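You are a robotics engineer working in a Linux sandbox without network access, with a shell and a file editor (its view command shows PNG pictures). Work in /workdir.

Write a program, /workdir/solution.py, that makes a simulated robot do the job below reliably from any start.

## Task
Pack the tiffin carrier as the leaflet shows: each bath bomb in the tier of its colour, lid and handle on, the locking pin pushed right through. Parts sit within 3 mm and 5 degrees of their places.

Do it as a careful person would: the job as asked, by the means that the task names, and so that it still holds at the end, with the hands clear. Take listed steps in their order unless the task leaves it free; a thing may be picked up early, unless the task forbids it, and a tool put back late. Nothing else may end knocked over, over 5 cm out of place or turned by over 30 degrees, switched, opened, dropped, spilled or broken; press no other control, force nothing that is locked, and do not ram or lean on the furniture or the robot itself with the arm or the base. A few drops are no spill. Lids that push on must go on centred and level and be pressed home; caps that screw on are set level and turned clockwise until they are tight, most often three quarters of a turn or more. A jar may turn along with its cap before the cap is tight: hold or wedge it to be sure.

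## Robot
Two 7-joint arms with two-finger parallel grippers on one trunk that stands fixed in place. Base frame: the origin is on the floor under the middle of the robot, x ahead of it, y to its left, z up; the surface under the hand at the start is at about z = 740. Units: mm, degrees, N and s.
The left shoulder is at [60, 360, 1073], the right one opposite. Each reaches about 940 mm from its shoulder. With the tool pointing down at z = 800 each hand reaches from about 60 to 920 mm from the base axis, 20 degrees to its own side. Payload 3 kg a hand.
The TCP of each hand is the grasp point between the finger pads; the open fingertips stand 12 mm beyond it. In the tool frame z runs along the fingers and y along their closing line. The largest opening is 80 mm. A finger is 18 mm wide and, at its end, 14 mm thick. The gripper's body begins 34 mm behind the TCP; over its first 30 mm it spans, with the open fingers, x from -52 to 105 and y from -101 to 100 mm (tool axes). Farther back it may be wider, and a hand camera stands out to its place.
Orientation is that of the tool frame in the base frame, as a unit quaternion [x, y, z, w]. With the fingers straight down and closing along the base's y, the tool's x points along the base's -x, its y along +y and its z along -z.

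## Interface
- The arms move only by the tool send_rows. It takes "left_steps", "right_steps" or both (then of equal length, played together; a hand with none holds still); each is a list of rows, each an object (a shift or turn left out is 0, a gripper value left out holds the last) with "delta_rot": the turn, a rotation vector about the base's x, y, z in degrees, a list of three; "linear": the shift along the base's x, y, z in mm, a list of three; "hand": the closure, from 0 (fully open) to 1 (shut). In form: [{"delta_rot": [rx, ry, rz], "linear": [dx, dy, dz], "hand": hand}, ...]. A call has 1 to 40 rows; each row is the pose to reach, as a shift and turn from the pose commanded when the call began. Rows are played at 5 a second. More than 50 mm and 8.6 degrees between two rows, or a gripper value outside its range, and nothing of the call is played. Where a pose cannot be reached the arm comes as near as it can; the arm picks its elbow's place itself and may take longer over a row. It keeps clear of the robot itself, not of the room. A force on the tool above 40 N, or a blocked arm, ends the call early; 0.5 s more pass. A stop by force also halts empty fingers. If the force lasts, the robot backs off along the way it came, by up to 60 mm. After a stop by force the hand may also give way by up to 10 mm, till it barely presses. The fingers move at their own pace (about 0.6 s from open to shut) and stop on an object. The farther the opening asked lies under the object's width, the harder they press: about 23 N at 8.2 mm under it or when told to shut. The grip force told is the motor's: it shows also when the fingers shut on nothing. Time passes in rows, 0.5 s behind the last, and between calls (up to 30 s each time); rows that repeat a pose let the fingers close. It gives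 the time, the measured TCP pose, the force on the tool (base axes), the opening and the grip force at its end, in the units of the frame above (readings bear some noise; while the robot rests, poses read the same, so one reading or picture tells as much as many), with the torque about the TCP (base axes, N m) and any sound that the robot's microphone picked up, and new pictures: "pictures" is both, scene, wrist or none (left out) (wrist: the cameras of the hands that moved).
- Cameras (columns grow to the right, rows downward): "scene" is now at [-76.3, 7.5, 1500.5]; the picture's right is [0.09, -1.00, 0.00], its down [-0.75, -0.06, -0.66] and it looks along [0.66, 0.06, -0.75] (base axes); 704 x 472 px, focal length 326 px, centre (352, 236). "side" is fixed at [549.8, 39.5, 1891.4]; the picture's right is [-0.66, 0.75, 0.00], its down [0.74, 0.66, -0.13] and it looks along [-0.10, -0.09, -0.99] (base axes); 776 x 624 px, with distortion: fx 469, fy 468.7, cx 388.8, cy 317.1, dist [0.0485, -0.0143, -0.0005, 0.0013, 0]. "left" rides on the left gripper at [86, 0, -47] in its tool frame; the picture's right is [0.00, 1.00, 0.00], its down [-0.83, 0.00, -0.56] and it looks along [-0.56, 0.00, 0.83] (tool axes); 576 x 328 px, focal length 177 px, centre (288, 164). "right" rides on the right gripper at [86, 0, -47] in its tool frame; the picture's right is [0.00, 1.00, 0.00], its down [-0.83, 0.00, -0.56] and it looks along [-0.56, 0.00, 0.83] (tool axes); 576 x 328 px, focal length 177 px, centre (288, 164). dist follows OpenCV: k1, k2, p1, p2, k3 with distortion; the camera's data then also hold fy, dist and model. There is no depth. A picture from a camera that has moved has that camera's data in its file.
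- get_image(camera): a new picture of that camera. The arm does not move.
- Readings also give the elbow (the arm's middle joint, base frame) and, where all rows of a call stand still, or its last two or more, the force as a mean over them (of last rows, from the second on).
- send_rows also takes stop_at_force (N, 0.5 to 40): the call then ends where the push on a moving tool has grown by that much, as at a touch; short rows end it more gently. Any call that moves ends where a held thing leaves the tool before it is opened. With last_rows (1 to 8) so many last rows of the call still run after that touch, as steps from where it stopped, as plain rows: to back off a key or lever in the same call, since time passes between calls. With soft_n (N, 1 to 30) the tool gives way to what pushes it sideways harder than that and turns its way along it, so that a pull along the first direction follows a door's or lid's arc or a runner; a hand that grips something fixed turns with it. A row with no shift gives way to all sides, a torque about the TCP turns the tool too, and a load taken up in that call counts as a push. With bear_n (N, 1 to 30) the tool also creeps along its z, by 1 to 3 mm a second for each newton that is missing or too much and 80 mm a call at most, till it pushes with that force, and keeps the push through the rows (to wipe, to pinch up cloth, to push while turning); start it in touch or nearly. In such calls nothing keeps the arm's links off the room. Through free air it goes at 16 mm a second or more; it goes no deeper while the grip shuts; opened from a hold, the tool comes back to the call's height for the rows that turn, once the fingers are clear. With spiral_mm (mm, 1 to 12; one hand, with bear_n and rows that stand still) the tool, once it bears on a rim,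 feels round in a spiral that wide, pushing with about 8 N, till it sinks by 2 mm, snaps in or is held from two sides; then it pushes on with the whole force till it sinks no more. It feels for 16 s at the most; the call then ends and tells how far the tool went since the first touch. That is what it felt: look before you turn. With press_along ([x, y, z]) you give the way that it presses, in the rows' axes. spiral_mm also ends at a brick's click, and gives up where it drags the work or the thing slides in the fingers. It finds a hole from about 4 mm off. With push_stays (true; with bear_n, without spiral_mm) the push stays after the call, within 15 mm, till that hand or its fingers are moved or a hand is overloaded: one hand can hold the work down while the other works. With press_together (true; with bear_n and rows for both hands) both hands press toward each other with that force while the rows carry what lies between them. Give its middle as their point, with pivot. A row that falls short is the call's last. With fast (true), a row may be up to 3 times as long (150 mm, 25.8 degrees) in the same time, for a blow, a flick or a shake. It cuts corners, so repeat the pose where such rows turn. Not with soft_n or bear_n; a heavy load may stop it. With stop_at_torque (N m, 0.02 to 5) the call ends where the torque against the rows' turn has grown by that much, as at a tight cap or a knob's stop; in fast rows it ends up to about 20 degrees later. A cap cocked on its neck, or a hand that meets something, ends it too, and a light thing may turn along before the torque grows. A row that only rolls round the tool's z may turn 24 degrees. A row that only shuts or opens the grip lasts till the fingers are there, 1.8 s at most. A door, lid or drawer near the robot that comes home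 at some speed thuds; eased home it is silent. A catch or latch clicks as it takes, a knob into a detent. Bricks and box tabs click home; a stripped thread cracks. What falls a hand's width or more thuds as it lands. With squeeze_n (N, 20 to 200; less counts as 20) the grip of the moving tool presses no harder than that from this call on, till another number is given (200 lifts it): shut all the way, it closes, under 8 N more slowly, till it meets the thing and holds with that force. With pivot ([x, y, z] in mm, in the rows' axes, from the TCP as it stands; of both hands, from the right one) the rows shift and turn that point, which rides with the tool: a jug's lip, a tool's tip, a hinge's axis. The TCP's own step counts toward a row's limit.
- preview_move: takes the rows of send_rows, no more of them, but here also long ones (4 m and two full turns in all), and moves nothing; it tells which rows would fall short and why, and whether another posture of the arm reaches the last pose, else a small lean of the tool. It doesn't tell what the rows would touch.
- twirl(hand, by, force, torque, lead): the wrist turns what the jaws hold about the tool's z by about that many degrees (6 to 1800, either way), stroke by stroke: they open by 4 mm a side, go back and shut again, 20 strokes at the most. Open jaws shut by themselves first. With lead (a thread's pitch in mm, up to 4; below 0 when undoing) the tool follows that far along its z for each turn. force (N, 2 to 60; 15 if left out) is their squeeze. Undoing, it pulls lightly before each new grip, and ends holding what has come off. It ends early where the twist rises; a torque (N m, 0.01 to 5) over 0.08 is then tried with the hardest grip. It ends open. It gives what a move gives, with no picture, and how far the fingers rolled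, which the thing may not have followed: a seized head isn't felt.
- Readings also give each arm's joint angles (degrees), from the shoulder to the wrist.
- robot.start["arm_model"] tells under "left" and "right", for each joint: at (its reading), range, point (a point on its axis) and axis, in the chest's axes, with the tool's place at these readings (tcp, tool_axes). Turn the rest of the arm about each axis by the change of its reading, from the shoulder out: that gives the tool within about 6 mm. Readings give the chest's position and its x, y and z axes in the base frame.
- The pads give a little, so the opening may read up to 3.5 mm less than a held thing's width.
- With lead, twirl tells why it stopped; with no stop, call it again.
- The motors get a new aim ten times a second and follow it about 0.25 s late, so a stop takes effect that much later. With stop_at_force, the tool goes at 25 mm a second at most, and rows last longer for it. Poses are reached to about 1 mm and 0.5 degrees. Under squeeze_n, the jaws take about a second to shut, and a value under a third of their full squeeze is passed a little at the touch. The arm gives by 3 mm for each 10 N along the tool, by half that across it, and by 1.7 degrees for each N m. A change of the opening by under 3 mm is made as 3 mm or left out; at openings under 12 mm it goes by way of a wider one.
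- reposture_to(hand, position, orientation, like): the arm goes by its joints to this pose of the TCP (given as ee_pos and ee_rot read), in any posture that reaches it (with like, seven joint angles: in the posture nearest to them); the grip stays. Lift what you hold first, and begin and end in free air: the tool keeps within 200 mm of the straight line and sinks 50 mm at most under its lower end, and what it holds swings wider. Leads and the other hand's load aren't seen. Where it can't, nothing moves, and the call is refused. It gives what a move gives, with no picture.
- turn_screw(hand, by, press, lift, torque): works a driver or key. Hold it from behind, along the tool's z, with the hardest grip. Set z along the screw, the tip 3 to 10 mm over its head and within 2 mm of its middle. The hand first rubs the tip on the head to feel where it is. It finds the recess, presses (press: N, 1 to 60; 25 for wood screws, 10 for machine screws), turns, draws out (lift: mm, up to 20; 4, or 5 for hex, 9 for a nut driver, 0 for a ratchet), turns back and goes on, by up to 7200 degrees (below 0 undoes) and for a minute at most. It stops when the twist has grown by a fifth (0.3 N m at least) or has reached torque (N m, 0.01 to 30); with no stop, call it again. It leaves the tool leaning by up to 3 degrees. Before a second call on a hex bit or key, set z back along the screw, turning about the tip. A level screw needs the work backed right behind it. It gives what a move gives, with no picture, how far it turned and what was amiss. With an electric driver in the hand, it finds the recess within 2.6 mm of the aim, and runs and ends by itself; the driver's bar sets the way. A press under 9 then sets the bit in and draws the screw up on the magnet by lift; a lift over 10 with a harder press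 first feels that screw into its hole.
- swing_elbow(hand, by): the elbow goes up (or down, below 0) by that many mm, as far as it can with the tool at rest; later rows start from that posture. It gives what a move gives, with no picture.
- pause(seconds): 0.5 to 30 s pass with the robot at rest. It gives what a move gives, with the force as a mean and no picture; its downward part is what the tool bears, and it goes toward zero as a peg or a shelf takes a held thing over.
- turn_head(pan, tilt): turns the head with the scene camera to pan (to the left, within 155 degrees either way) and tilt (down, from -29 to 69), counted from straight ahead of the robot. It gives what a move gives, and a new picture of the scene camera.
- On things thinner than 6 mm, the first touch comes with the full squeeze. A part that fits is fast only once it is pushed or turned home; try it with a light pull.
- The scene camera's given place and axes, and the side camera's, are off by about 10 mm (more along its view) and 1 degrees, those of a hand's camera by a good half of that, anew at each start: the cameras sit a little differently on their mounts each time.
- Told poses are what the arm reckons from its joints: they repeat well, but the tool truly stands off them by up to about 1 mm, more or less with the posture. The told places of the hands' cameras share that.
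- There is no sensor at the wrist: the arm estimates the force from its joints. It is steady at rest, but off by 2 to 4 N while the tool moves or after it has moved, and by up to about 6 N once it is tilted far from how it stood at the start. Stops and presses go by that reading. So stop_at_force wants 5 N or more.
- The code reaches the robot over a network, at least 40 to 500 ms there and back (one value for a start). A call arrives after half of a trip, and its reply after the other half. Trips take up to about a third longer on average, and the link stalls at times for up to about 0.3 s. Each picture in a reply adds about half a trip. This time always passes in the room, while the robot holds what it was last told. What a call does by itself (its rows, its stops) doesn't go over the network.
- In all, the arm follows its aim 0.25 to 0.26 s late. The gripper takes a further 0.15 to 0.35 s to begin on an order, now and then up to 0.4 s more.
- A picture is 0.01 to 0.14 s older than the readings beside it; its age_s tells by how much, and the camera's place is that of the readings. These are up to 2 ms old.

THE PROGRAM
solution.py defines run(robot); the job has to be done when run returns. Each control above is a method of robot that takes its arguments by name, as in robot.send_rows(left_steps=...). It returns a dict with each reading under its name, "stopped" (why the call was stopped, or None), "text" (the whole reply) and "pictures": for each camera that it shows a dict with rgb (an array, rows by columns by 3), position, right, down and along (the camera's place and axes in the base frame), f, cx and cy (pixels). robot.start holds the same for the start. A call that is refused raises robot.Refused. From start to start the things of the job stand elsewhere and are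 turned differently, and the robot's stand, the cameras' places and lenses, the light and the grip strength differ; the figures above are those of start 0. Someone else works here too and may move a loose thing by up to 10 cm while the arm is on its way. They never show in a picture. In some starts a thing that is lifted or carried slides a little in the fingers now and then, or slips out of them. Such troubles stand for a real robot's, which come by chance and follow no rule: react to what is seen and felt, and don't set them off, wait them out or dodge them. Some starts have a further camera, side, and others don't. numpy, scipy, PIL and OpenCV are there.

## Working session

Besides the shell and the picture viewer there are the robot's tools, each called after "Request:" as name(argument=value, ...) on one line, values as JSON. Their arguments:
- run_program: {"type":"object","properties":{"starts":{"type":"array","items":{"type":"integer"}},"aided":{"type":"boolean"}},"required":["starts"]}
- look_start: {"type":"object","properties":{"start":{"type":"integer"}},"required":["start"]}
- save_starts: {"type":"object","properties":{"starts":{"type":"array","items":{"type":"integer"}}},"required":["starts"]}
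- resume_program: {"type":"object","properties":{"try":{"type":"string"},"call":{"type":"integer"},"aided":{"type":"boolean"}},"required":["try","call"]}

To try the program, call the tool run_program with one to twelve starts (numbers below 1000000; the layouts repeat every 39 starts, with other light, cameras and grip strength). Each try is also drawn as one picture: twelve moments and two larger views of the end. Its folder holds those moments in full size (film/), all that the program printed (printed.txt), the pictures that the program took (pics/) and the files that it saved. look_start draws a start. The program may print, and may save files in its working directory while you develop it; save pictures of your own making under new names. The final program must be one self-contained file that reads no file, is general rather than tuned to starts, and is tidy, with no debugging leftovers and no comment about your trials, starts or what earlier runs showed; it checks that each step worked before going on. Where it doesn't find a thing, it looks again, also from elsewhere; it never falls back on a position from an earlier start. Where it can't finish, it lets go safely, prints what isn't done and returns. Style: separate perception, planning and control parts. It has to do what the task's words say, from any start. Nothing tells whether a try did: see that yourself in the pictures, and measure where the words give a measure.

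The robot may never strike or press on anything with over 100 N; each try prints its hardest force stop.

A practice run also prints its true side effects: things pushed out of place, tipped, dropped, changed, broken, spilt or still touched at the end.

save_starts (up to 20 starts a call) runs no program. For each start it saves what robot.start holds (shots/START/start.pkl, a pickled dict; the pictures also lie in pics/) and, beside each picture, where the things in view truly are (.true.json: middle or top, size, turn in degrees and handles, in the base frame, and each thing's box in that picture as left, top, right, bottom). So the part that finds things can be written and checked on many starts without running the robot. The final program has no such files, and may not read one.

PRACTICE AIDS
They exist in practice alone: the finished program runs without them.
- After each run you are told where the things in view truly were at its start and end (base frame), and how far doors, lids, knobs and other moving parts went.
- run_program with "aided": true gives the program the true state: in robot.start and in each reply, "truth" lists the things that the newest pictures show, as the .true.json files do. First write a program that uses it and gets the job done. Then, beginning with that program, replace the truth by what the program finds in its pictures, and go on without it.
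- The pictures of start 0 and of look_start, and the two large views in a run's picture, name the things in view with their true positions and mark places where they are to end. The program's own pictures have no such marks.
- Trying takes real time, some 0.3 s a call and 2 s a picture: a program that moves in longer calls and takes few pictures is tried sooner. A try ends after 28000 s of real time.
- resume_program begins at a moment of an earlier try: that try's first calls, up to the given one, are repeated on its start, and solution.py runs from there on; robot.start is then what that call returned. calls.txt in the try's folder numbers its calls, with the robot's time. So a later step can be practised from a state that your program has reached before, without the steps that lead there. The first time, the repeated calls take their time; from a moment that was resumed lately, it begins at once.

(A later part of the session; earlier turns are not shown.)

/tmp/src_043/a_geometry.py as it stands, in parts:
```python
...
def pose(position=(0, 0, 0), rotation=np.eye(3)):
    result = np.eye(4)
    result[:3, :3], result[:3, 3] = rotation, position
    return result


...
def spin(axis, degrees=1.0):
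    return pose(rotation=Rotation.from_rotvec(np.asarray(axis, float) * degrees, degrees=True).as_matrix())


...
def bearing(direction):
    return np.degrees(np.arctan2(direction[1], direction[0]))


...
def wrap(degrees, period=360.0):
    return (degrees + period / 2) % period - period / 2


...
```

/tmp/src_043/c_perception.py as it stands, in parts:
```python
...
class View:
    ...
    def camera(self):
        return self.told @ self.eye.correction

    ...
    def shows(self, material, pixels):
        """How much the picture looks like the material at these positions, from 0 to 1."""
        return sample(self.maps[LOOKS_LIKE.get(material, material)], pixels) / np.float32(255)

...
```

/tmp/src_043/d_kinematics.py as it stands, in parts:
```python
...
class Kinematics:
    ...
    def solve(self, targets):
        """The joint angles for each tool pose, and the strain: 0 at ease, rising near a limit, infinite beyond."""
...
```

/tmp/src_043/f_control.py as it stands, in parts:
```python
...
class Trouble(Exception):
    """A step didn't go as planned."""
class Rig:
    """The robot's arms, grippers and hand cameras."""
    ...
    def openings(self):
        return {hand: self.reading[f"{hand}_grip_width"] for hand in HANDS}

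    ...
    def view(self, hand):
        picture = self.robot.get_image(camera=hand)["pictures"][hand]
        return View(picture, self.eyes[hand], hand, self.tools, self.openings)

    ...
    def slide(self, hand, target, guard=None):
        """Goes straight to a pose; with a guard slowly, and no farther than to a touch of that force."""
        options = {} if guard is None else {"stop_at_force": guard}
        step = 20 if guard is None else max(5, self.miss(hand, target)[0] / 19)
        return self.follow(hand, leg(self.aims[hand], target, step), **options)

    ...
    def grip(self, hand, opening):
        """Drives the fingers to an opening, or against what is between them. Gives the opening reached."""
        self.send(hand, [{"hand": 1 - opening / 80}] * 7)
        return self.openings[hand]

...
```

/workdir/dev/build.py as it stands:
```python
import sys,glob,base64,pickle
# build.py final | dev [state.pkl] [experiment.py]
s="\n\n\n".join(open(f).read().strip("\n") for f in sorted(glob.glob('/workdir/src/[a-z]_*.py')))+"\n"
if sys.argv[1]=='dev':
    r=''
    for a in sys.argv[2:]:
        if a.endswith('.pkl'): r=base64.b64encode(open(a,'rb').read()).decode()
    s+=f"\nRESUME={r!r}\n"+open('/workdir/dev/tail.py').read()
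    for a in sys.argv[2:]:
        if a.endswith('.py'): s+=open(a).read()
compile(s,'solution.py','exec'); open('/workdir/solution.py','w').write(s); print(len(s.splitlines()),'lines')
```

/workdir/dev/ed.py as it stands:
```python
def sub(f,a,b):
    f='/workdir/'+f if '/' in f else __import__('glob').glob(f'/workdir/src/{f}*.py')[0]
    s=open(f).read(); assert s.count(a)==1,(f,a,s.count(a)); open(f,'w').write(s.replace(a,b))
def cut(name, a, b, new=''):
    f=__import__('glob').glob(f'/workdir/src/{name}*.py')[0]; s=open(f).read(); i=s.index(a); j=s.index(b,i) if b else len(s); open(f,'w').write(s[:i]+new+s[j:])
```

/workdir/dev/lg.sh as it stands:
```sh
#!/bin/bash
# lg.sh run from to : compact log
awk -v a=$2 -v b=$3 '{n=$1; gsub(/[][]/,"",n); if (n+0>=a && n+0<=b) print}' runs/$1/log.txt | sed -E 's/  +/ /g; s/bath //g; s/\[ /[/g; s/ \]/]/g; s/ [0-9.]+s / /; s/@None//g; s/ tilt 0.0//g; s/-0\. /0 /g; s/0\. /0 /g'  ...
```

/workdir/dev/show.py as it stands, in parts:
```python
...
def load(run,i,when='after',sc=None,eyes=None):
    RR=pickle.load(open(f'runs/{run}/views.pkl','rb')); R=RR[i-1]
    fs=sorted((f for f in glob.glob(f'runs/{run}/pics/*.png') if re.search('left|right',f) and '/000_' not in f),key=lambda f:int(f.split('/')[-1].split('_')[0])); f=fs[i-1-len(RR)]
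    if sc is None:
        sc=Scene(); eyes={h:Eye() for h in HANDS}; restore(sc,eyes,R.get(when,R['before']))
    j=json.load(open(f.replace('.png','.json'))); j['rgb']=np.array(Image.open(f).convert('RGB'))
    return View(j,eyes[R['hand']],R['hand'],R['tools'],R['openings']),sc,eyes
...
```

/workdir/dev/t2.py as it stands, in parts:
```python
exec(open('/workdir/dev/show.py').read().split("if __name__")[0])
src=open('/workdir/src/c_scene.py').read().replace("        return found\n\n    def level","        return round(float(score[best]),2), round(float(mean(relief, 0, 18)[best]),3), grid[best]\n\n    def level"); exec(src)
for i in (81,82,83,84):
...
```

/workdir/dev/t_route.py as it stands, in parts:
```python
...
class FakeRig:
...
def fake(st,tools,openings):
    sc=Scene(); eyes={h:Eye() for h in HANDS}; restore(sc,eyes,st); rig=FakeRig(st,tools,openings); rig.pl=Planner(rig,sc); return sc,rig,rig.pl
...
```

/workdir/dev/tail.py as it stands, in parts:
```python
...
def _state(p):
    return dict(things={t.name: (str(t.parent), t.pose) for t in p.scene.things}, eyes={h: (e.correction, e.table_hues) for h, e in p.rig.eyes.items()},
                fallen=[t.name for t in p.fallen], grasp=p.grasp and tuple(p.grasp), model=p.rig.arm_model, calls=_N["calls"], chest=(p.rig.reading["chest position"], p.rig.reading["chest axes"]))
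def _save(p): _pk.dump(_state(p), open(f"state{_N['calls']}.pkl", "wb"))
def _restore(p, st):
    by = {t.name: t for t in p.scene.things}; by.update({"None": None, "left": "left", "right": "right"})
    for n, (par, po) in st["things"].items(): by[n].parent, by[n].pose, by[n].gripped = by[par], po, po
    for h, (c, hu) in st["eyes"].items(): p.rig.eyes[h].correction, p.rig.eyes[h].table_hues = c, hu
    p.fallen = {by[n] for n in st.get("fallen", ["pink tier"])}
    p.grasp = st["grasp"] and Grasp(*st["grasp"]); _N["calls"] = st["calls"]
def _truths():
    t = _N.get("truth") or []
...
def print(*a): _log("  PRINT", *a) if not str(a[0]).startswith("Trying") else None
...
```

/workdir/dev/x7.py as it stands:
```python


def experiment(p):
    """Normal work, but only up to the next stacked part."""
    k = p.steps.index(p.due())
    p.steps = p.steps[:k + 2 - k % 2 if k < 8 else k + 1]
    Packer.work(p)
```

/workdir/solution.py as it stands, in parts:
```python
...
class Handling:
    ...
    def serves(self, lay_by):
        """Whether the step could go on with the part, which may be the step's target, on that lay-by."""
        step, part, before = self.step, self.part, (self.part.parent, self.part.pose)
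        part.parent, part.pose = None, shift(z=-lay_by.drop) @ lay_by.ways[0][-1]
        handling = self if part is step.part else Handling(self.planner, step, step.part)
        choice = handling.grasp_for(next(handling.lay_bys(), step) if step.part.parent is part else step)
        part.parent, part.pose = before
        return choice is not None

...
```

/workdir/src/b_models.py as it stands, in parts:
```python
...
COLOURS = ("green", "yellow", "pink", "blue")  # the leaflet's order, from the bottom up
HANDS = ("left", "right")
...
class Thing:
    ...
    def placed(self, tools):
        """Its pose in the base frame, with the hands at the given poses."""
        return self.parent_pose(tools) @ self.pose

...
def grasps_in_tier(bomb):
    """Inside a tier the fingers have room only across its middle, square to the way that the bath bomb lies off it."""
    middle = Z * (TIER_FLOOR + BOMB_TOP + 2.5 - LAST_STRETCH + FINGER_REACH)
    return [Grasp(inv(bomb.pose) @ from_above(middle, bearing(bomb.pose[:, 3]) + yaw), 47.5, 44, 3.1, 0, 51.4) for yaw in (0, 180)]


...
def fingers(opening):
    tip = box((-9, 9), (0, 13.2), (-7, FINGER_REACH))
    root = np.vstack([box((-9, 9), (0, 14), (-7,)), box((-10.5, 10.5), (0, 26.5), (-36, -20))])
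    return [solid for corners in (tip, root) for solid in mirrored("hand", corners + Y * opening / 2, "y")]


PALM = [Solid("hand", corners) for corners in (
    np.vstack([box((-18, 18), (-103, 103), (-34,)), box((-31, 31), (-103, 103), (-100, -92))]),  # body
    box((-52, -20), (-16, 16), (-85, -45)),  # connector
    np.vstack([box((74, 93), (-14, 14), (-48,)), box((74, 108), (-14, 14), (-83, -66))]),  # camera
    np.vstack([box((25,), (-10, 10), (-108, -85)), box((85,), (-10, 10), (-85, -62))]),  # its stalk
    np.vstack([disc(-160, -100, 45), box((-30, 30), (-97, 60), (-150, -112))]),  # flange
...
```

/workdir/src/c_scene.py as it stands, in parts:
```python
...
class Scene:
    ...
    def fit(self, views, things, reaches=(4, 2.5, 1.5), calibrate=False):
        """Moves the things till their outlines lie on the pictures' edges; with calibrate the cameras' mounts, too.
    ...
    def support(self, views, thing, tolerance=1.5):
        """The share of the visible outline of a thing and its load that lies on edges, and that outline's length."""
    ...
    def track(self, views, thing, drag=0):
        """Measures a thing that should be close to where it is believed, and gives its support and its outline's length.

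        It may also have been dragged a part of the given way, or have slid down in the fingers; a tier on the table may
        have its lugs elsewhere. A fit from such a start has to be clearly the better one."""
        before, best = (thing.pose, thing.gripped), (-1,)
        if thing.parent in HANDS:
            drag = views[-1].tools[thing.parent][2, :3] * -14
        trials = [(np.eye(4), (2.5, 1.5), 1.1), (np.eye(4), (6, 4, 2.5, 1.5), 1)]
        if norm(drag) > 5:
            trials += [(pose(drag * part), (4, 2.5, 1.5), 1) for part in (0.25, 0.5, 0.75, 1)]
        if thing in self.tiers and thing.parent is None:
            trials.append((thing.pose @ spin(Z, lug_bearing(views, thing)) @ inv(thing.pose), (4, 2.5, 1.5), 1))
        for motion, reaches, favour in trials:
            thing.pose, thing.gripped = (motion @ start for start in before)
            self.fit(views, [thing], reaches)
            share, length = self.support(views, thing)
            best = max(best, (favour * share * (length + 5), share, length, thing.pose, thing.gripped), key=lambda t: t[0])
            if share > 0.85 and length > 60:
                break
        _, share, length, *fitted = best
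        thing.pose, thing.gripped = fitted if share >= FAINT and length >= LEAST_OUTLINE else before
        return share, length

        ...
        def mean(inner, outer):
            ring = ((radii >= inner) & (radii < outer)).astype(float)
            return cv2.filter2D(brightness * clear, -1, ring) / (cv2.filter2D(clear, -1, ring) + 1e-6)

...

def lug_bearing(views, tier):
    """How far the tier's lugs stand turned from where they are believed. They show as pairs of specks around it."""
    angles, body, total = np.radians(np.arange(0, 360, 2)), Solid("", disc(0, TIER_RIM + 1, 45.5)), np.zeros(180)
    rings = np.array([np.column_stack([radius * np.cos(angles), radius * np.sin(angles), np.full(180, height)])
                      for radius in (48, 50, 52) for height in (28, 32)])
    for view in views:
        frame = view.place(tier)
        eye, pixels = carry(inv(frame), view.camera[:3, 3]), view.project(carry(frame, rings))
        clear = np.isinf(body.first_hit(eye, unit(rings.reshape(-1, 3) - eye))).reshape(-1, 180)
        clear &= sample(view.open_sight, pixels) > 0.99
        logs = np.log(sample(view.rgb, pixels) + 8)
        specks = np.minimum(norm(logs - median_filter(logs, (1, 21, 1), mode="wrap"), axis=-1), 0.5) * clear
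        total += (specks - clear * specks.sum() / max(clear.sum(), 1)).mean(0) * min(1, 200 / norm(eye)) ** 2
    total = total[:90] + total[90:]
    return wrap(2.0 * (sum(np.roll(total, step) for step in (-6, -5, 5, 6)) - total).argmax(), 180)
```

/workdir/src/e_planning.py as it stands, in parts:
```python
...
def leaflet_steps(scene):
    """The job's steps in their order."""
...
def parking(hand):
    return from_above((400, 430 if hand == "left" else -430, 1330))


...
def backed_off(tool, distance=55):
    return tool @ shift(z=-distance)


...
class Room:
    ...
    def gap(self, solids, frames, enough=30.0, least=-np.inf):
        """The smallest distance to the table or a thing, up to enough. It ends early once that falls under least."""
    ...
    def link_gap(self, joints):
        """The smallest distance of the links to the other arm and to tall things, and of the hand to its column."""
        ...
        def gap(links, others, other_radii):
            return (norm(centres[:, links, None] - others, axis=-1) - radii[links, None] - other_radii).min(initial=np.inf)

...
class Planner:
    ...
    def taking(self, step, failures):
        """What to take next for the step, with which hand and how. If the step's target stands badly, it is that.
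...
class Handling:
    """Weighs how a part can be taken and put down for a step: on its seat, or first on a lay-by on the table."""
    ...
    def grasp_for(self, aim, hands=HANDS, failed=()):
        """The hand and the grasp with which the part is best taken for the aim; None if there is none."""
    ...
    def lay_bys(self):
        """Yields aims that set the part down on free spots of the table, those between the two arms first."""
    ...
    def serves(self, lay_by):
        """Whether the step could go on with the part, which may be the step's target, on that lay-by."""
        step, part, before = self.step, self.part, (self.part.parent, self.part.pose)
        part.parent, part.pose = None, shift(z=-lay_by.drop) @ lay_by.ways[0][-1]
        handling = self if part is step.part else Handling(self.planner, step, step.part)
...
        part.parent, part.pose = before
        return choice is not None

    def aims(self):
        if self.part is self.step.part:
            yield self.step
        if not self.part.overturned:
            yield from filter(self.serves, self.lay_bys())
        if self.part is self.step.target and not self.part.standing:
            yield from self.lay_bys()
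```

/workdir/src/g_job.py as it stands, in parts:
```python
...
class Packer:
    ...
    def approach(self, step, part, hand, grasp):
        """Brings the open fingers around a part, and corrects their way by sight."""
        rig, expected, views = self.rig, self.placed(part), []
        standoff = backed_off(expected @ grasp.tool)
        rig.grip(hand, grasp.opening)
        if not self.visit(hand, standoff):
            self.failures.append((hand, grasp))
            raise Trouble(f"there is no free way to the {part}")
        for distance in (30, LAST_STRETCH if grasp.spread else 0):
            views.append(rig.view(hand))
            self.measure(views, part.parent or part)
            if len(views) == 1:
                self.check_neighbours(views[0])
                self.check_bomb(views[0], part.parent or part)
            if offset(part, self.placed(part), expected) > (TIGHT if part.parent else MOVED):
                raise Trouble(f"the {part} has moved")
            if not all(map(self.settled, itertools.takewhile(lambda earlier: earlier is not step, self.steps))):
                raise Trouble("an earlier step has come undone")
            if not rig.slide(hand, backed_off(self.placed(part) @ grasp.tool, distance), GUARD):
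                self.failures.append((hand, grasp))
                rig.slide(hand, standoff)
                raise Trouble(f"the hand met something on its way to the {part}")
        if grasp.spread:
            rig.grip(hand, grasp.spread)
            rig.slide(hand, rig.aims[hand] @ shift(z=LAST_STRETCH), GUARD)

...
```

View /workdir/dev/m0.png

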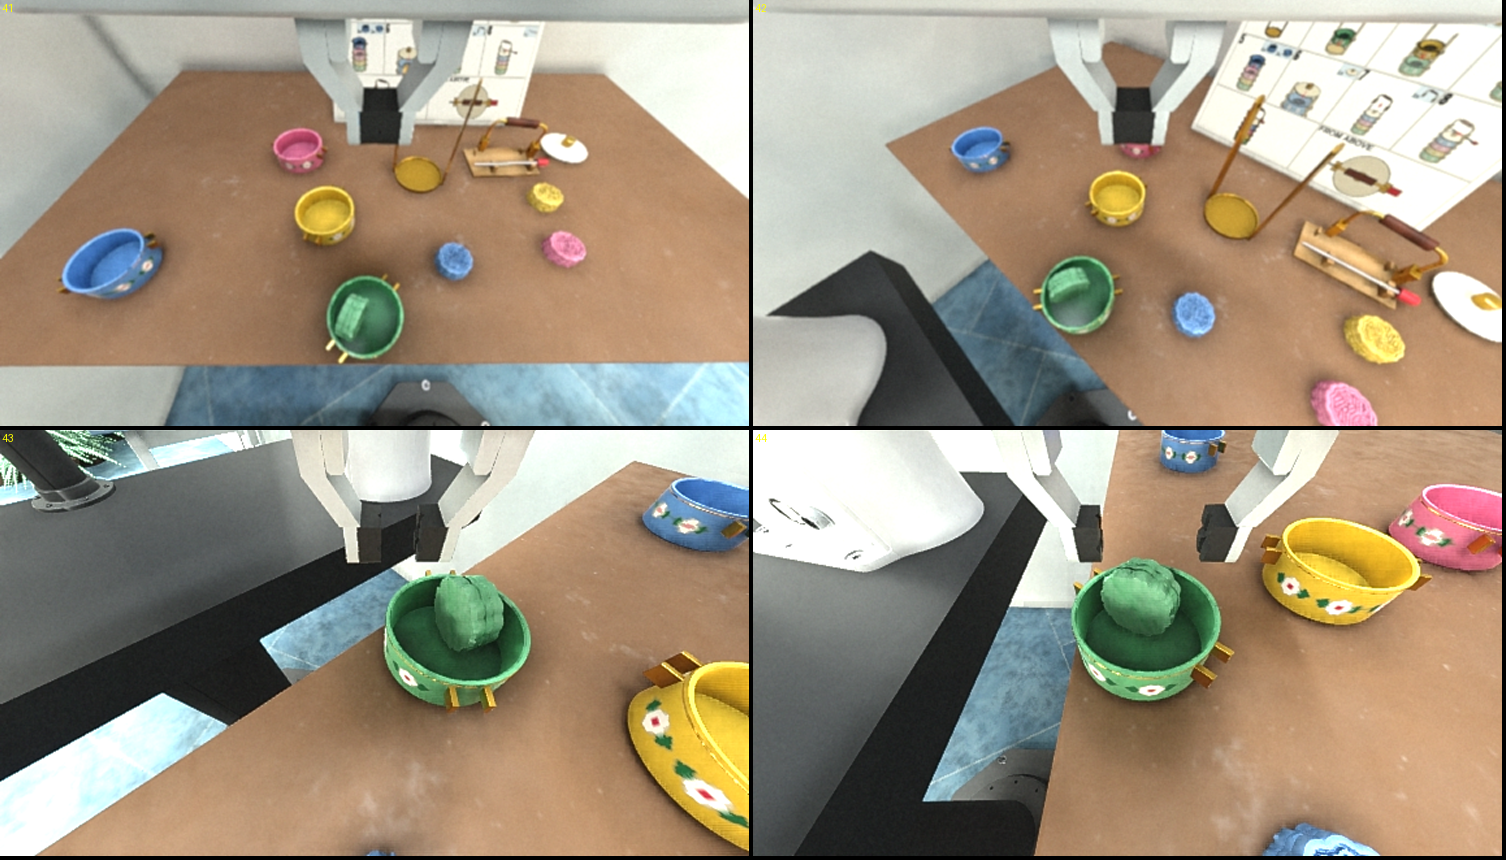

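```bash
cd /workdir && cat > /tmp/e.py <<'EOF'
exec(open('dev/ed.py').read())
sub('g_job', '''            rig.grip(hand, grasp.opening)
            rig.slide(hand, backed_off(rig.aims[hand]))
            raise Trouble(f"the fingers missed''', '''            rig.grip(hand, min(grasp.opening, rig.openings[hand] + 12))  # any wider, they might jam in a tier
            rig.slide(hand, backed_off(rig.aims[hand]))
            raise Trouble(f"the fingers missed''')
sub('dev/tail.py', '''    p.fallen = {by[n] for n in st.get("fallen", ["pink tier"])}
''', '''    p.fallen = {by[n] for n in st.get("fallen", ["pink tier"])}
    p.astray = {by[n]: a for n, a in st.get("astray", {}).items()}
''')
sub('dev/tail.py', '''fallen=[t.name for t in p.fallen],''', '''fallen=[t.name for t in p.fallen], astray={t.name: a for t, a in p.astray.items()},''')
EOF
python /tmp/e.py; python dev/build.py dev runs/053_start160/state120.pkl dev/x7.py
```

```text
2113 lines
```

Request:
resume_program(try="053_start160", call=120, aided=true)

```text
start 160: the program ran to its end; ended at 450 s after 88 calls; force stops 0; side effects: none; picture: runs/055_start160/film.png
truly, at the start (base frame, mm): tiffin frame middle [404.0, 64.0, 834.0], turned -83.0 degrees; green tier middle [653.0, 400.0, 759.0], turned 122.0 degrees; green bath bomb middle [299.0, 49.0, 751.0], turned -141.0 degrees; yellow tier middle [353.0, 204.0, 759.0], turned -76.0 degrees; yellow bath bomb middle [290.0, -161.0, 751.0], turned 80.0 degrees; pink tier middle [497.0, 266.0, 759.0], turned 146.0 degrees; pink bath bomb middle [297.0, -46.0, 751.0], turned -2.0 degrees; blue tier middle [315.0, 400.0, 759.0], turned 79.0 degrees; blue bath bomb middle [464.0, -97.0, 751.0], turned 20.0 degrees; tiffin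 lid middle [579.0, -263.0, 755.0], turned -100.0 degrees; tiffin handle middle [596.0, -146.0, 778.0], turned 52.0 degrees; locking pin middle [577.0, -40.0, 763.0], turned -81.0 degrees; handle rest middle [599.0, -33.0, 752.0], turned -81.0 degrees; leaflet middle [803.0, 2.0, 873.0], turned -94.0 degrees
truly, at the end (base frame, mm): tiffin frame middle [404.0, 64.0, 834.0], turned -83.0 degrees; green tier middle [404.0, 65.0, 765.0], turned 97.0 degrees; green bath bomb middle [404.0, 57.0, 764.0], turned -166.0 degrees; yellow tier middle [353.0, 204.0, 759.0], turned -76.0 degrees; yellow bath bomb middle [290.0, -161.0, 751.0], turned 80.0 degrees; pink tier middle [497.0, 266.0, 759.0], turned 146.0 degrees; pink bath bomb middle [297.0, -46.0, 751.0], turned -2.0 degrees; blue tier middle [315.0, 400.0, 759.0], turned 79.0 degrees; blue bath bomb middle [464.0, -97.0, 751.0], turned 20.0 degrees; tiffin lid middle [521.0, -340.0, 755.0], turned -102.0 degrees; tiffin handle middle [596.0, -146.0, 778.0], turned 52.0 degrees; locking pin middle [577.0, -40.0, 763.0], turned -81.0 degrees
calls 208 pics 29 undone [green bath bomb] troubles ['123:an earlier step has come undone', "123:green tier can't be taken as it seems to lie", "128:green tier can't be taken as it seems to lie", "133:green tier can't be taken as it seems to lie", "139:green tier can't be taken as it seems to lie", "144:green tier can't be taken as it seems to lie", "148:green tier can't be taken as it seems to lie", "154:green tier can't be taken as it seems to lie"] moves []
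```

```bash
cd /workdir && python dev/build.py dev runs/053_start164/state179.pkl dev/x7.py
```

```text
2113 lines
```

Request:
resume_program(try="053_start164", call=179, aided=true)

```text
start 164: the program ran to its end; ended at 526 s after 130 calls; force stops 0; side effects: none; picture: runs/056_start164/film.png
truly, at the start (base frame, mm): tiffin frame middle [685.0, -28.0, 834.0], turned 164.0 degrees; green tier middle [714.0, 370.0, 759.0], turned -34.0 degrees; green bath bomb middle [519.0, -54.0, 751.0], turned -41.0 degrees; yellow tier middle [445.0, 90.0, 759.0], turned -69.0 degrees; yellow bath bomb middle [382.0, -166.0, 751.0], turned -44.0 degrees; pink tier middle [683.0, 144.0, 759.0], turned -178.0 degrees; pink bath bomb middle [390.0, -34.0, 751.0], turned 137.0 degrees; blue tier middle [504.0, 282.0, 759.0], turned -89.0 degrees; blue bath bomb middle [487.0, -172.0, 751.0], turned 156.0 degrees; tiffin lid middle [503.0, -328.0, 755.0], turned 172.0 degrees; tiffin handle middle [722.0, -224.0, 782.0], turned -140.0 degrees; locking pin middle [626.0, -194.0, 763.0], turned -82.0 degrees; handle rest middle [648.0, -187.0, 752.0], turned -82.0 degrees
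truly, at the end (base frame, mm): tiffin frame middle [685.0, -29.0, 834.0], turned 165.0 degrees; green tier middle [684.0, -29.0, 765.0], turned 164.0 degrees; green bath bomb middle [684.0, -29.0, 764.0], turned -161.0 degrees; yellow tier middle [445.0, 90.0, 759.0], turned -69.0 degrees; yellow bath bomb middle [382.0, -166.0, 751.0], turned -44.0 degrees; pink tier middle [683.0, 144.0, 759.0], turned -178.0 degrees; pink bath bomb middle [390.0, -34.0, 751.0], turned 137.0 degrees; blue tier middle [504.0, 282.0, 759.0], turned -89.0 degrees; blue bath bomb middle [487.0, -172.0, 751.0], turned 156.0 degrees; tiffin lid middle [503.0, -328.0, 755.0], turned 172.0 degrees; tiffin handle middle [722.0, -224.0, 782.0], turned -140.0 degrees; locking pin middle [626.0, -194.0, 763.0], turned -84.0 degrees
calls 309 pics 34 undone [] troubles ['182:an earlier step has come undone'] moves []
```

```bash
cd /workdir && python dev/build.py dev runs/053_start166/state111.pkl dev/x7.py
```

```text
2113 lines
```

Request:
resume_program(try="053_start166", call=111, aided=true)

```text
start 166: the program ran to its end; ended at 570 s after 160 calls; force stops 0; side effects: none; picture: runs/057_start166/film.png
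truly, at the start (base frame, mm): tiffin frame middle [498.0, 38.0, 834.0], turned -169.0 degrees; green tier middle [565.0, 339.0, 759.0], turned 91.0 degrees; green bath bomb middle [376.0, -60.0, 751.0], turned 81.0 degrees; yellow tier middle [349.0, 81.0, 759.0], turned -8.0 degrees; yellow bath bomb middle [374.0, -214.0, 751.0], turned 42.0 degrees; pink tier middle [499.0, 176.0, 759.0], turned -117.0 degrees; pink bath bomb middle [286.0, -103.0, 751.0], turned -154.0 degrees; blue tier middle [421.0, 346.0, 759.0], turned 118.0 degrees; blue bath bomb middle [457.0, -108.0, 751.0], turned -173.0 degrees; tiffin lid middle [521.0, -330.0, 755.0], turned -64.0 degrees; tiffin handle middle [613.0, -151.0, 786.0], turned -105.0 degrees; locking pin middle [571.0, -144.0, 763.0], turned -105.0 degrees; leaflet middle [800.0, 73.0, 873.0], turned -92.0 degrees; handle rest middle [594.0, -146.0, 752.0], turned -105.0 degrees
truly, at the end (base frame, mm): tiffin frame middle [498.0, 38.0, 834.0], turned -169.0 degrees; green tier middle [498.0, 38.0, 765.0], turned -169.0 degrees; green bath bomb middle [493.0, 47.0, 764.0], turned 165.0 degrees; yellow tier middle [349.0, 81.0, 759.0], turned -8.0 degrees; yellow bath bomb middle [374.0, -214.0, 751.0], turned 42.0 degrees; pink tier middle [497.0, 177.0, 759.0], turned -118.0 degrees; pink bath bomb middle [286.0, -103.0, 751.0], turned -154.0 degrees; blue tier middle [421.0, 346.0, 759.0], turned 118.0 degrees; blue bath bomb middle [457.0, -108.0, 751.0], turned -173.0 degrees; tiffin lid middle [521.0, -330.0, 755.0], turned -64.0 degrees; tiffin handle middle [613.0, -151.0, 786.0], turned -105.0 degrees; locking pin middle [571.0, -144.0, 763.0], turned -105.0 degrees
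calls 271 pics 48 undone [green bath bomb] troubles ['117:green tier has moved', "159:green tier can't be taken as it seems to lie", "164:green tier can't be taken as it seems to lie", "168:green tier can't be taken as it seems to lie", "174:green tier can't be taken as it seems to lie", "178:green tier can't be taken as it seems to lie", "182:green tier can't be taken as it seems to lie", "187:green tier can't be taken as it seems to lie"] moves []
```

```bash
cd /workdir && python dev/build.py dev runs/053_start169/state191.pkl dev/x7.py
```

```text
2113 lines
```

Request:
resume_program(try="053_start169", call=191, aided=true)

```text
start 169: the program ran to its end; ended at 561 s after 61 calls; force stops 0; side effects: none; picture: runs/058_start169/film.png
truly, at the start (base frame, mm): tiffin frame middle [489.0, 119.0, 834.0], turned -85.0 degrees; green tier middle [545.0, 372.0, 759.0], turned 145.0 degrees; green bath bomb middle [401.0, -34.0, 751.0], turned 168.0 degrees; yellow tier middle [357.0, 86.0, 759.0], turned 105.0 degrees; yellow bath bomb middle [333.0, -112.0, 751.0], turned -86.0 degrees; pink tier middle [616.0, 88.0, 759.0], turned 93.0 degrees; pink bath bomb middle [431.0, -165.0, 751.0], turned -135.0 degrees; blue tier middle [383.0, 272.0, 759.0], turned 101.0 degrees; blue bath bomb middle [492.0, 1.0, 751.0], turned 87.0 degrees; tiffin lid middle [504.0, -312.0, 755.0], turned -94.0 degrees; tiffin handle middle [635.0, -169.0, 778.0], turned 81.0 degrees; locking pin middle [525.0, -163.0, 763.0], turned -103.0 degrees; handle rest middle [548.0, -165.0, 752.0], turned -103.0 degrees; leaflet middle [870.0, 25.0, 873.0], turned -89.0 degrees
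truly, at the end (base frame, mm): tiffin frame middle [489.0, 119.0, 834.0], turned -85.0 degrees; green tier middle [489.0, 119.0, 765.0], turned 95.0 degrees; green bath bomb middle [490.0, 118.0, 764.0], turned -175.0 degrees; yellow tier middle [357.0, 86.0, 759.0], turned 105.0 degrees; yellow bath bomb middle [333.0, -112.0, 751.0], turned -86.0 degrees; pink tier middle [616.0, 88.0, 759.0], turned 93.0 degrees; pink bath bomb middle [431.0, -165.0, 751.0], turned -135.0 degrees; blue tier middle [379.0, 278.0, 759.0], turned 102.0 degrees; blue bath bomb middle [492.0, 1.0, 751.0], turned 87.0 degrees; tiffin lid middle [504.0, -312.0, 755.0], turned -94.0 degrees; tiffin handle middle [635.0, -169.0, 778.0], turned 81.0 degrees; locking pin middle [525.0, -163.0, 763.0], turned -103.0 degrees
calls 252 pics 19 undone [] troubles ["194:green bomb isn't where it was"] moves []
```

```bash
cd /workdir && cat dev/t_route.py | head -30; F='slide True\|cpu\|elbow\|left \[\|reposture\|route\| go \|align\| at \|SOUND\|track\|ADVANCE'; dev/lg.sh 057_start166 111 160 "$F" 150 | grep -v "grip " | tail -14; ls runs/057_start166/*.pkl runs/055_start160/*.pkl | tr '\n' ' ' | cut -c1-600
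```

```text
exec(open('/workdir/dev/show.py').read().split("if __name__")[0])
class FakeRig:
    def __init__(s,st,tools,openings):
        s.tools,s.openings,s.arm_model=tools,openings,st['model']; s.reading={'chest position':st['chest'][0],'chest axes':st['chest'][1]}
    def joints(s,h): return s.pl.posture(h,s.tools[h])
def fake(st,tools,openings):
    sc=Scene(); eyes={h:Eye() for h in HANDS}; restore(sc,eyes,st); rig=FakeRig(st,tools,openings); rig.pl=Planner(rig,sc); return sc,rig,rig.pl
if 't_route' in sys.argv[0]:
    st=pickle.load(open('runs/018_start0/state149.pkl','rb'))
    v=pickle.load(open('runs/018_start0/views.pkl','rb'))[35]; w=pickle.load(open('runs/020_start0/views.pkl','rb'))
    sc,rig,pl=fake(st,v['tools'],dict(left=62.4,right=80))
    for end in (w[0]['tools']['left'],):
        legs=pl.route('left',end)
        for l in legs: print(len(l),l[0][:3,3],l[-1][:3,3])
        r=pl.room('left')
        for l in legs: print([round(r.gap(hand_solids(62),[p]),1) for p in l])
    print(r.gap(hand_solids(62),[v['tools']['left']]))
[131] pic [2, 3] green tier [552. 105.6 742.1] yaw -78.9 tilt 4.6 sup 0.71/243 ERR [0 0.7 -1.] 58.1 T4
[135] pic [4] green tier@right slip [0 -0.2 0.4 -0.6 -0.4 -0.2] sup 0.69/119 ERR [-0.3 0.3 -1.3] 58.5 T4
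[140] pic [5] green tier@right slip [0 -0.3 0.7 -0.7 -0.7 -0.1] sup 0.58/146 ERR [0.1 1.9 -0.7] 57.8
[142] pic [6] green tier@right slip [0 -0.1 0.6 -0.9 -0.7 -0.2] sup 0.57/146 ERR [-0.3 1.1 -0.7] 57.9
[146] pic [7] green tier [620.1 -0.7 740.] yaw -2.0 sup 0.66/134 ERR [1.1 1.3 0.] 56.0
[147] in_tier 8 green tier True [7. 9.5] ERR [0.1 0.7 -0.8]
[149] pic [8, 9] green tier [620 -1.5 740.] yaw 0.6 sup 0.67/282 ERR [1. 0.5 0.] 58.6
[149] in_tier 9 green tier True [7. 9.] ERR [-0.1 -0.4 -0.8]
[154] pic [8, 9, 10] green tier [619.2 -0.4 740.] yaw -0.2 sup 0.67/385 ERR [0.2 1.6 0.] 57.8
[154] in_tier 10 green tier True [6.5 9.5] ERR [-1.2 1.1 -0.8]
[159] pic [8, 9, 10, 11] green tier [620.1 -1.1 740.] yaw 0.8 sup 0.64/521 ERR [1.1 0.9 0.] 58.8
[159] in_tier 11 green tier True [7. 9.] ERR [0 0 -0.8]
[159] LOSE green tier {'name': 'green tier', 'centre': [619.0, -2.0, 759.0], 'size': [108.0, 88.0, 38.0], 'yaw': 122.0, 'tilt': 0, 'foot_top_z': [740.
[159] TROUBLE the green tier can't be taken as it seems to lie
runs/055_start160/state120.pkl runs/055_start160/state123.pkl runs/055_start160/state128.pkl runs/055_start160/state133.pkl runs/055_start160/state139.pkl runs/055_start160/state144.pkl runs/055_start160/state148.pkl runs/055_start160/state154.pkl runs/055_start160/state159.pkl runs/055_start160/state164.pkl runs/055_start160/state174.pkl runs/055_start160/state208.pkl runs/055_start160/views.pkl runs/057_start166/state111.pkl runs/057_start166/state117.pkl runs/057_start166/state135.pkl runs/057_start166/state159.pkl runs/057_start166/state164.pkl runs/057_start166/state168.pkl runs/057_start
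```

```bash
cd /workdir && F='slide True\|cpu\|elbow\|left \[\|reposture\|route\| go \|align\| at \|SOUND\|track\|ADVANCE'; dev/lg.sh 057_start166 111 132 "$F" 150 | grep -v "grip "; cat > /tmp/t.py <<'EOF'
exec(open('/workdir/dev/t_route.py').read().split("if 't_route'")[0])
FakeRig.miss=Rig.miss
for run,n in (('055_start160',123),('057_start166',159)):
    st=pickle.load(open(f'runs/{run}/state{n}.pkl','rb'))
    sc,rig,pl=fake(st,{h:parking(h) for h in HANDS},dict(left=44,right=44))
    steps=leaflet_steps(sc); step=steps[0]; bomb,tier=step[:2]
    print(run,tier.pose[:3,3],tier.standing,bomb.pose[:3,3],'frame',sc.frame.pose[:3,3])
    h=Handling(pl,step,bomb)
    for g in grasps_in_tier(bomb):
        tool=bomb.placed(rig.tools)@g.tool
        for hand in HANDS:
            r=h.rooms[hand]; j,s=r.kinematics.solve([tool])
            print(hand,round(bearing(tool[:,0])),'strain',s,'fing',round(r.gap(fingers(44),[tool]),1),'palm',round(r.gap(PALM,[tool]),1),'link',round(r.link_gap(j[0]),1))
    print([(lb.ways[0][-1][:2,3].tolist(),h.serves(lb),h.grasp_for(lb) is not None) for lb in itertools.islice(h.lay_bys(),0,15,5)])
    h=Handling(pl,step,tier)
    print([(lb.ways[0][-1][:2,3].tolist(),h.serves(lb),h.grasp_for(lb) is not None) for lb in itertools.islice(h.lay_bys(),0,8)])
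EOF
python /tmp/t.py
```

```text
[117] pic [1] green tier [551.7 104.5 742.5] yaw -80.0 tilt 4.4 sup 0.78/113 ERR [-0.2 -0.5 -0.6] 57.0 T4
[117] in_tier 1 green tier True [6.5 9.] ERR [-1.4 -0.5 -1.6] T4
[117] TROUBLE the green tier has moved
[129] pic [2] green tier [551.9 105.5 742.4] yaw -78.5 tilt 4.5 sup 0.73/121 ERR [-0.1 0.6 -0.7] 58.5 T4
[129] in_tier 2 green tier True [6.5 9.5] ERR [-0.6 1. -1.7] T4
[131] pic [2, 3] green tier [552. 105.6 742.1] yaw -78.9 tilt 4.6 sup 0.71/243 ERR [0 0.7 -1.] 58.1 T4
055_start160 [662.48 157.26 740.  ] True [ 8.5 -0.5  7. ] frame [403.57  64.36 740.  ]
left 105 strain [0.] fing 3.9 palm -2.1 link 84.0
right 105 strain [inf] fing 3.9 palm -2.1 link 37.1
left -75 strain [inf] fing 3.9 palm -2.1 link 84.0
right -75 strain [8.25] fing 3.9 palm -2.1 link 37.1
[([480.0, 0.0], False, False), ([520.0, 120.0], False, False), ([380.0, -40.0], True, False)]
[([600.0, 140.0], False, True), ([600.0, 140.0], False, True), ([600.0, 140.0], False, True), ([600.0, 140.0], False, True), ([582.7801520463037, 140.0], False, True), ([587.82372874094, 127.82372874094001], False, True), ([600.0, 122.78015204630364], False, True), ([612.17627125906, 127.82372874094001], False, True)]
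057_start166 [620.12  -1.11 740.  ] True [6.88 9.25 7.  ] frame [497.66  38.49 740.  ]
left -126 strain [0.56] fing 3.6 palm -17.4 link -15.3
right -126 strain [0.] fing 3.6 palm -17.4 link 3.1
left 54 strain [0.] fing 3.6 palm -17.4 link -15.3
right 54 strain [inf] fing 3.6 palm -17.4 link 3.1
[([380.0, -40.0], False, False), ([520.0, -60.0], False, False), ([620.0, 120.0], False, False)]
[([620.0, 0.0], False, True), ([620.0, 0.0], False, True), ([620.0, 0.0], False, True), ([620.0, 0.0], False, True), ([602.7801520463037, 0.0], False, False), ([607.82372874094, -12.176271259059984], False, False), ([620.0, -17.219847953696352], False, False), ([632.17627125906, -12.176271259059986], False, False)]
```

```bash
cd /workdir && python dev/show.py 057_start166 1:green_tier 4:green_tier 7:green_tier 9:green_tier sc=3 cols=4; cat > /tmp/t.py <<'EOF'
exec(open('/workdir/dev/show.py').read().split("if __name__")[0])
for i in (1,2,7,8,9,10):
    v,sc,_=load('057_start166',i,'before'); t=sc.tiers[0]
    T=pickle.load(open('runs/057_start166/views.pkl','rb'))[i-1]['truth']['green tier']
    e=wrap(bearing(t.pose[:,0])-T['yaw'],180); lb=lug_bearing([v],t); p=t.pose
    sc.fit([v],[t]); s0=sc.support([v],t); t.pose=p@spin(Z,lb); sc.fit([v],[t]); s1=sc.support([v],t); t.pose=p@spin(Z,-e); sc.fit([v],[t]); s2=sc.support([v],t)
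    print(i,'err %.0f'%e,'lug',lb,np.array([s0,s1,s2]).round(2).tolist())
EOF
python /tmp/t.py
```

```text
1 err 1 lug 58.0 [[0.69, 91.0], [0.64, 110.0], [0.76, 91.0]]
2 err 57 lug 50.0 [[0.72, 120.0], [0.63, 142.0], [0.83, 140.0]]
7 err 58 lug -88.0 [[0.66, 134.0], [0.67, 139.0], [0.85, 145.0]]
8 err 56 lug -18.0 [[0.65, 134.0], [0.62, 132.0], [0.83, 145.0]]
9 err 58 lug -20.0 [[0.66, 146.0], [0.67, 142.0], [0.84, 146.0]]
10 err 59 lug -16.0 [[0.61, 110.0], [0.58, 113.0], [0.81, 113.0]]
```

View /workdir/dev/m0.png

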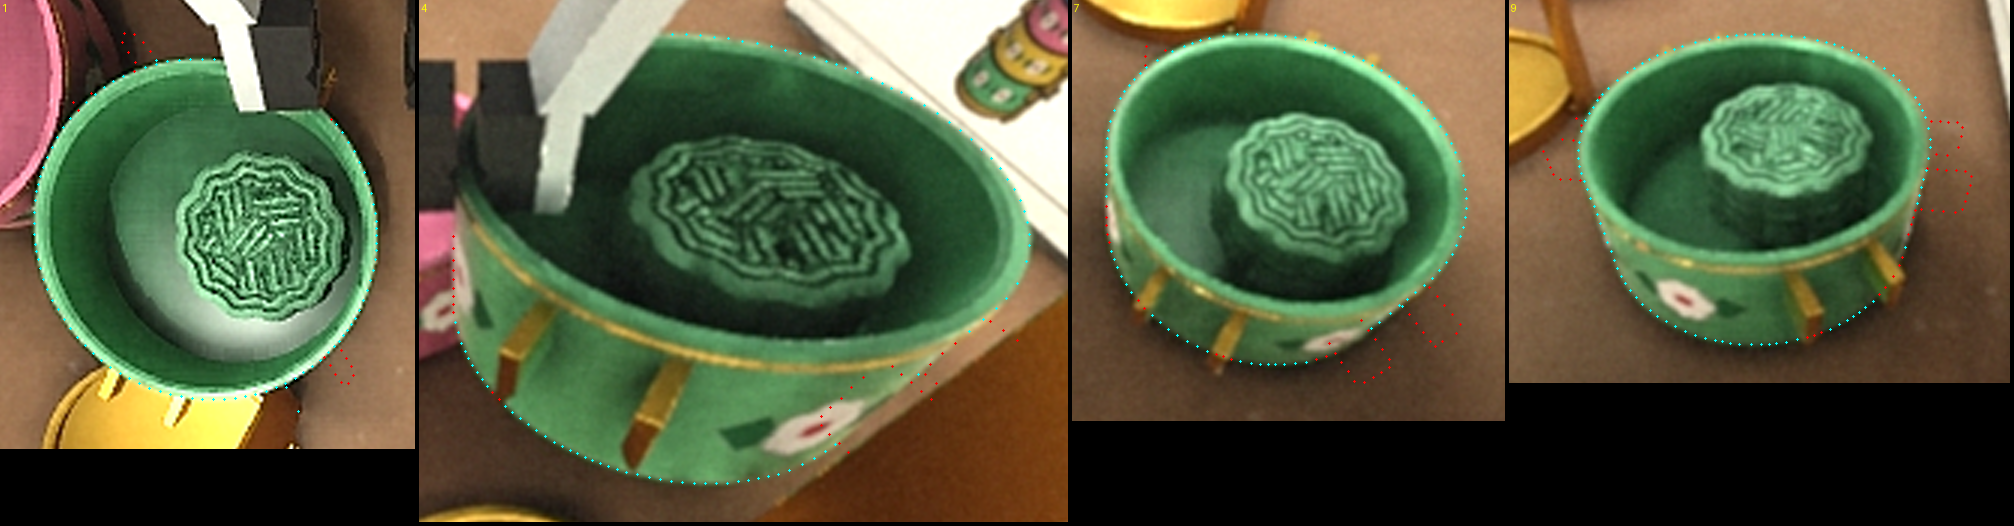

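```bash
cd /workdir && cat > dev/t_lug.py <<'EOF'
exec(open('/workdir/dev/show.py').read().split("if __name__")[0])
import inspect
src=open('src/c_scene.py').read(); src=src[src.index('def lug_bearing'):]
def variant(*subs):
    s=src
    for a,b in subs: assert a in s,a; s=s.replace(a,b)
    s=s[:s.index('    total = total[:90] + total[90:]')]+'''    total = total[:90] + total[90:]
    return sum(np.roll(total, step) for step in (-6, -5, 5, 6)) - total
'''
    g=dict(globals()); exec(s,g); return g[re.search(r'def (\w+)',s)[1]]
V={'old':variant(),
   'brass':variant(('* clear\n','* clear * (0.3 + view.shows("brass", pixels))\n')),
   'brass2':variant(('* clear\n','* clear * (0.1 + view.shows("gloss", pixels))\n')),
   'brass3':variant(('* clear\n','* clear * view.shows("brass", pixels)\n')),
   'brass4':variant(('* clear\n','* clear * (1 - view.shows("white", pixels))* (1 - view.shows("pink", pixels))\n')),}
res={k:[] for k in V}; cols=[]
for d in sorted(glob.glob('runs/052_*')+glob.glob('runs/047_*')+glob.glob('runs/057_*')):
    RR=pickle.load(open(d+'/views.pkl','rb'))
    for R in RR[(0 if '057' in d else 20):]:
        for k,c in enumerate(COLOURS):
            T=R['truth'].get(c+' tier'); par,P=R['before']['things'][c+' tier']
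            if not T or par!='None' or T['tilt'] or norm(R['tools'][R['hand']][:3,3]-T['centre'])>(200 if '057' in d else 100) or norm(P[:2,3]-T['centre'][:2])>3: continue
            v,sc,_=load(d[5:],R['index'],'before'); t=sc.tiers[k]; e=wrap(T['yaw']-bearing(t.pose[:,0]),180); cols.append(c)
            for name,f in V.items():
                s=f([v],t); pk=np.flatnonzero((s>=np.roll(s,1))&(s>np.roll(s,-1))); pk=pk[np.argsort(-s[pk])]
                ok=np.flatnonzero(np.abs(wrap(2.*pk-e,180))<=5); res[name].append(ok[0] if len(ok) else 9)
cols=np.array(cols)
for k,r in res.items():
    r=np.array(r); print(k,len(r),'top1 %.2f top3 %.2f'%((r==0).mean(),(r<3).mean()),{c:round((r[cols==c]==0).mean(),2) for c in COLOURS})
EOF
python dev/t_lug.py
```

```text
old 522 top1 0.61 top3 0.75 {'green': np.float64(0.69), 'yellow': np.float64(0.61), 'pink': np.float64(0.56), 'blue': np.float64(0.59)}
brass 522 top1 0.81 top3 0.84 {'green': np.float64(0.84), 'yellow': np.float64(0.81), 'pink': np.float64(0.77), 'blue': np.float64(0.8)}
brass2 522 top1 0.83 top3 0.85 {'green': np.float64(0.87), 'yellow': np.float64(0.81), 'pink': np.float64(0.8), 'blue': np.float64(0.85)}
brass3 522 top1 0.85 top3 0.87 {'green': np.float64(0.9), 'yellow': np.float64(0.82), 'pink': np.float64(0.8), 'blue': np.float64(0.86)}
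brass4 522 top1 0.61 top3 0.75 {'green': np.float64(0.69), 'yellow': np.float64(0.61), 'pink': np.float64(0.55), 'blue': np.float64(0.61)}
```

```bash
cd /workdir && cat dev/t_survey.py | head -30; cat > dev/t_lug2.py <<'EOF'
exec(open('/workdir/dev/t_lug.py').read().split("res={k")[0])
V['brass5']=variant(('* clear\n','* clear * (0.1 + view.shows("brass", pixels))\n')); del V['brass4']
res={k:[] for k in V}
for d in sorted(glob.glob('runs/052_*')+glob.glob('runs/047_*')+glob.glob('runs/043_*')):
    RR=pickle.load(open(d+'/views.pkl','rb')); v,sc,eyes=load(d[5:],21,'before')
    views=[load(d[5:],i,'before',sc,eyes)[0] for i in range(1,13)]
    T={}
    for R in RR[:12]: T.update(R['truth'])
    for k,c in enumerate(COLOURS):
        t=sc.tiers[k]; x=T.get(c+' tier')
        if not x or t.parent or norm(t.pose[:2,3]-x['centre'][:2])>3: continue
        e=wrap(x['yaw']-bearing(t.pose[:,0]),180)
        near=sorted(views,key=lambda v:norm(v.camera[:3,3]-t.pose[:3,3]))
        for name,f in V.items():
            row=[]
            for vs in (views,near[:2],near[2:4]):
                s=f(vs,t); ok=np.abs(wrap(2.*np.arange(90)-e,180))
                row+=[ok[s.argmax()]<=5, s[ok>14].max()/s.max()]
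            res[name].append(row)
for k,r in res.items(): print(k,len(r),np.mean(r,0).round(2),np.max(r,0)[1].round(2))
EOF
python dev/t_lug2.py
```

```text
# t_survey.py runs : redo the survey on logged pictures
exec(open('/workdir/dev/show.py').read().split("if __name__")[0])
import resource
for run in sys.argv[1:]:
    RR=pickle.load(open(f'runs/{run}/views.pkl','rb')); first=min(int(re.search(r'state(\d+)',f).group(1)) for f in glob.glob(f'runs/{run}/state*.pkl'))
    RR=[R for R in RR if R['calls']<=first]; n=sum(all(p is None for _,p in R['before']['things'].values()) for R in RR)
    t0=time.process_time(); sc=Scene(); eyes={h:Eye() for h in HANDS}; views=[load(run,R['index'],sc=sc,eyes=eyes)[0] for R in RR[:n]]
    plain=[p for p in (*sc.tiers,*sc.bombs,sc.lid) if sc.find(views,p,least=0.15)]
    sc.fit(views,plain,(6,4,2.5,2),calibrate=True); sup={p:sc.find(views,p) for p in sc.parts}; sc.find(views,sc.rest); sc.find_leaflet(views)
    views+=[load(run,R['index'],sc=sc,eyes=eyes)[0] for R in RR[n:]]
    sc.fit(views,[p for p in sc.parts if sup[p]],(4,2.5,1.5),calibrate=True)
    T={}
    for R in RR: T.update(R['truth'])
    E={t.name:norm((carry(t.pose,t.middle)-T[t.name]['centre'])[:2]) if t.known else 999 for t in sc.things if t.name in T}
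    print(run,n,len(RR),f'{time.process_time()-t0:.0f}s',resource.getrusage(0).ru_maxrss//1024,'MB','min sup %.2f'%min(sup.values()),{k:round(e) for k,e in E.items() if e>2.5},flush=True)
old 120 [0.98 0.48 0.98 0.56 0.77 0.69] 0.66
brass 120 [0.98 0.48 0.98 0.55 0.79 0.71] 0.63
brass2 120 [0.98 0.48 0.98 0.54 0.83 0.7 ] 0.62
brass3 120 [0.98 0.49 1.    nan 0.91  nan] 0.7
brass5 120 [0.98 0.49 0.98 0.56 0.78 0.72] 0.64/workdir/dev/t_lug2.py:18: RuntimeWarning: invalid value encountered in scalar divide
  row+=[ok[s.argmax()]<=5, s[ok>14].max()/s.max()]
```

```bash
cd /workdir && cat > /tmp/e.py <<'EOF'
exec(open('dev/ed.py').read())
sub('c_scene', '''        specks = np.minimum(norm(logs - median_filter(logs, (1, 21, 1), mode="wrap"), axis=-1), 0.5) * clear
''', '''        specks = np.minimum(norm(logs - median_filter(logs, (1, 21, 1), mode="wrap"), axis=-1), 0.5)
        specks *= clear * view.shows("brass", pixels)
''')
sub('c_scene', '''They show as pairs of specks around it."""''', '''They show as pairs of brass specks."""''')
sub('c_scene', '''(np.eye(4), (2.5, 1.5), 1.1)''', '''(np.eye(4), (2.5, 1.5), 1.2)''')
sub('c_scene', '''            best = max(best, (favour * share * (length + 5), share, length, thing.pose, thing.gripped), key=lambda t: t[0])
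''', '''            best = max(best, (favour * share ** 2 * length, share, length, thing.pose, thing.gripped), key=lambda t: t[0])
''')
sub('e_planning', '''        choice = handling.grasp_for(next(handling.lay_bys(), step) if step.part.parent is part else step)
''', '''        inside = step.part.parent is part  # then it is enough that a bath bomb can be lifted out
        choice = handling.grasp_for(step._replace(ways=[[step.part.pose]]) if inside else step)
''')
EOF
python /tmp/e.py; cat > /tmp/t.py <<'EOF'
exec(open('/workdir/dev/t_route.py').read().split("if 't_route'")[0])
FakeRig.miss=Rig.miss
for run,n in (('055_start160',123),('057_start166',117),('057_start166',159)):
    st=pickle.load(open(f'runs/{run}/state{n}.pkl','rb'))
    sc,rig,pl=fake(st,{h:parking(h) for h in HANDS},dict(left=44,right=44))
    steps=leaflet_steps(sc); step=steps[0]; bomb,tier=step[:2]
    t0=time.process_time(); c=pl.taking(step,[]); print(c and c[:2],time.process_time()-t0)
    h=Handling(pl,step,tier)
    print([(lb.ways[0][-1][:2,3].round().tolist(),h.serves(lb),h.grasp_for(lb) is not None) for lb in h.lay_bys() if lb.ways[0][-1][2,2]>0.9 and lb.ways[0][-1][0,0]>-0.1 and abs(lb.ways[0][-1][0,0]-0.7)>0.1])
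EOF
python /tmp/t.py
```

```text
(green tier, 'left') 5.990052494
[([600.0, 140.0], True, True), ([600.0, 140.0], True, True), ([520.0, 120.0], False, True), ([520.0, 120.0], False, True), ([400.0, -260.0], True, True), ([400.0, -260.0], True, True), ([340.0, -300.0], True, True), ([340.0, -300.0], True, True), ([400.0, -180.0], True, True), ([400.0, -180.0], True, True), ([640.0, 200.0], True, True), ([640.0, 200.0], True, True), ([460.0, -220.0], True, True), ([460.0, -220.0], True, True), ([640.0, 280.0], True, True), ([640.0, 280.0], True, True)]
(green tier, 'left') 0.8810676409999996
[([620.0, 0.0], False, True), ([620.0, 0.0], False, True), ([380.0, -40.0], True, True), ([380.0, -40.0], False, True), ([620.0, 100.0], False, True), ([620.0, 100.0], False, True), ([360.0, 220.0], True, True), ([360.0, 220.0], True, True), ([620.0, 180.0], True, True), ([620.0, 180.0], True, True), ([620.0, 260.0], True, True), ([620.0, 260.0], True, True), ([680.0, -300.0], True, True), ([680.0, -300.0], True, True), ([560.0, 300.0], True, True), ([560.0, 300.0], True, True)]
(green tier, 'right') 6.740810505000001
[([620.0, 0.0], False, True), ([620.0, 0.0], False, True), ([380.0, -40.0], True, True), ([380.0, -40.0], False, True), ([620.0, 100.0], False, True), ([620.0, 100.0], False, False), ([360.0, 220.0], True, True), ([360.0, 220.0], True, True), ([620.0, 180.0], True, True), ([620.0, 180.0], True, True), ([620.0, 260.0], True, True), ([620.0, 260.0], True, True), ([680.0, -300.0], True, True), ([680.0, -300.0], True, True), ([560.0, 300.0], True, True), ([560.0, 300.0], True, True)]
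```

```bash
cd /workdir && python dev/build.py dev runs/053_start160/state120.pkl dev/x7.py
```

```text
2115 lines
```

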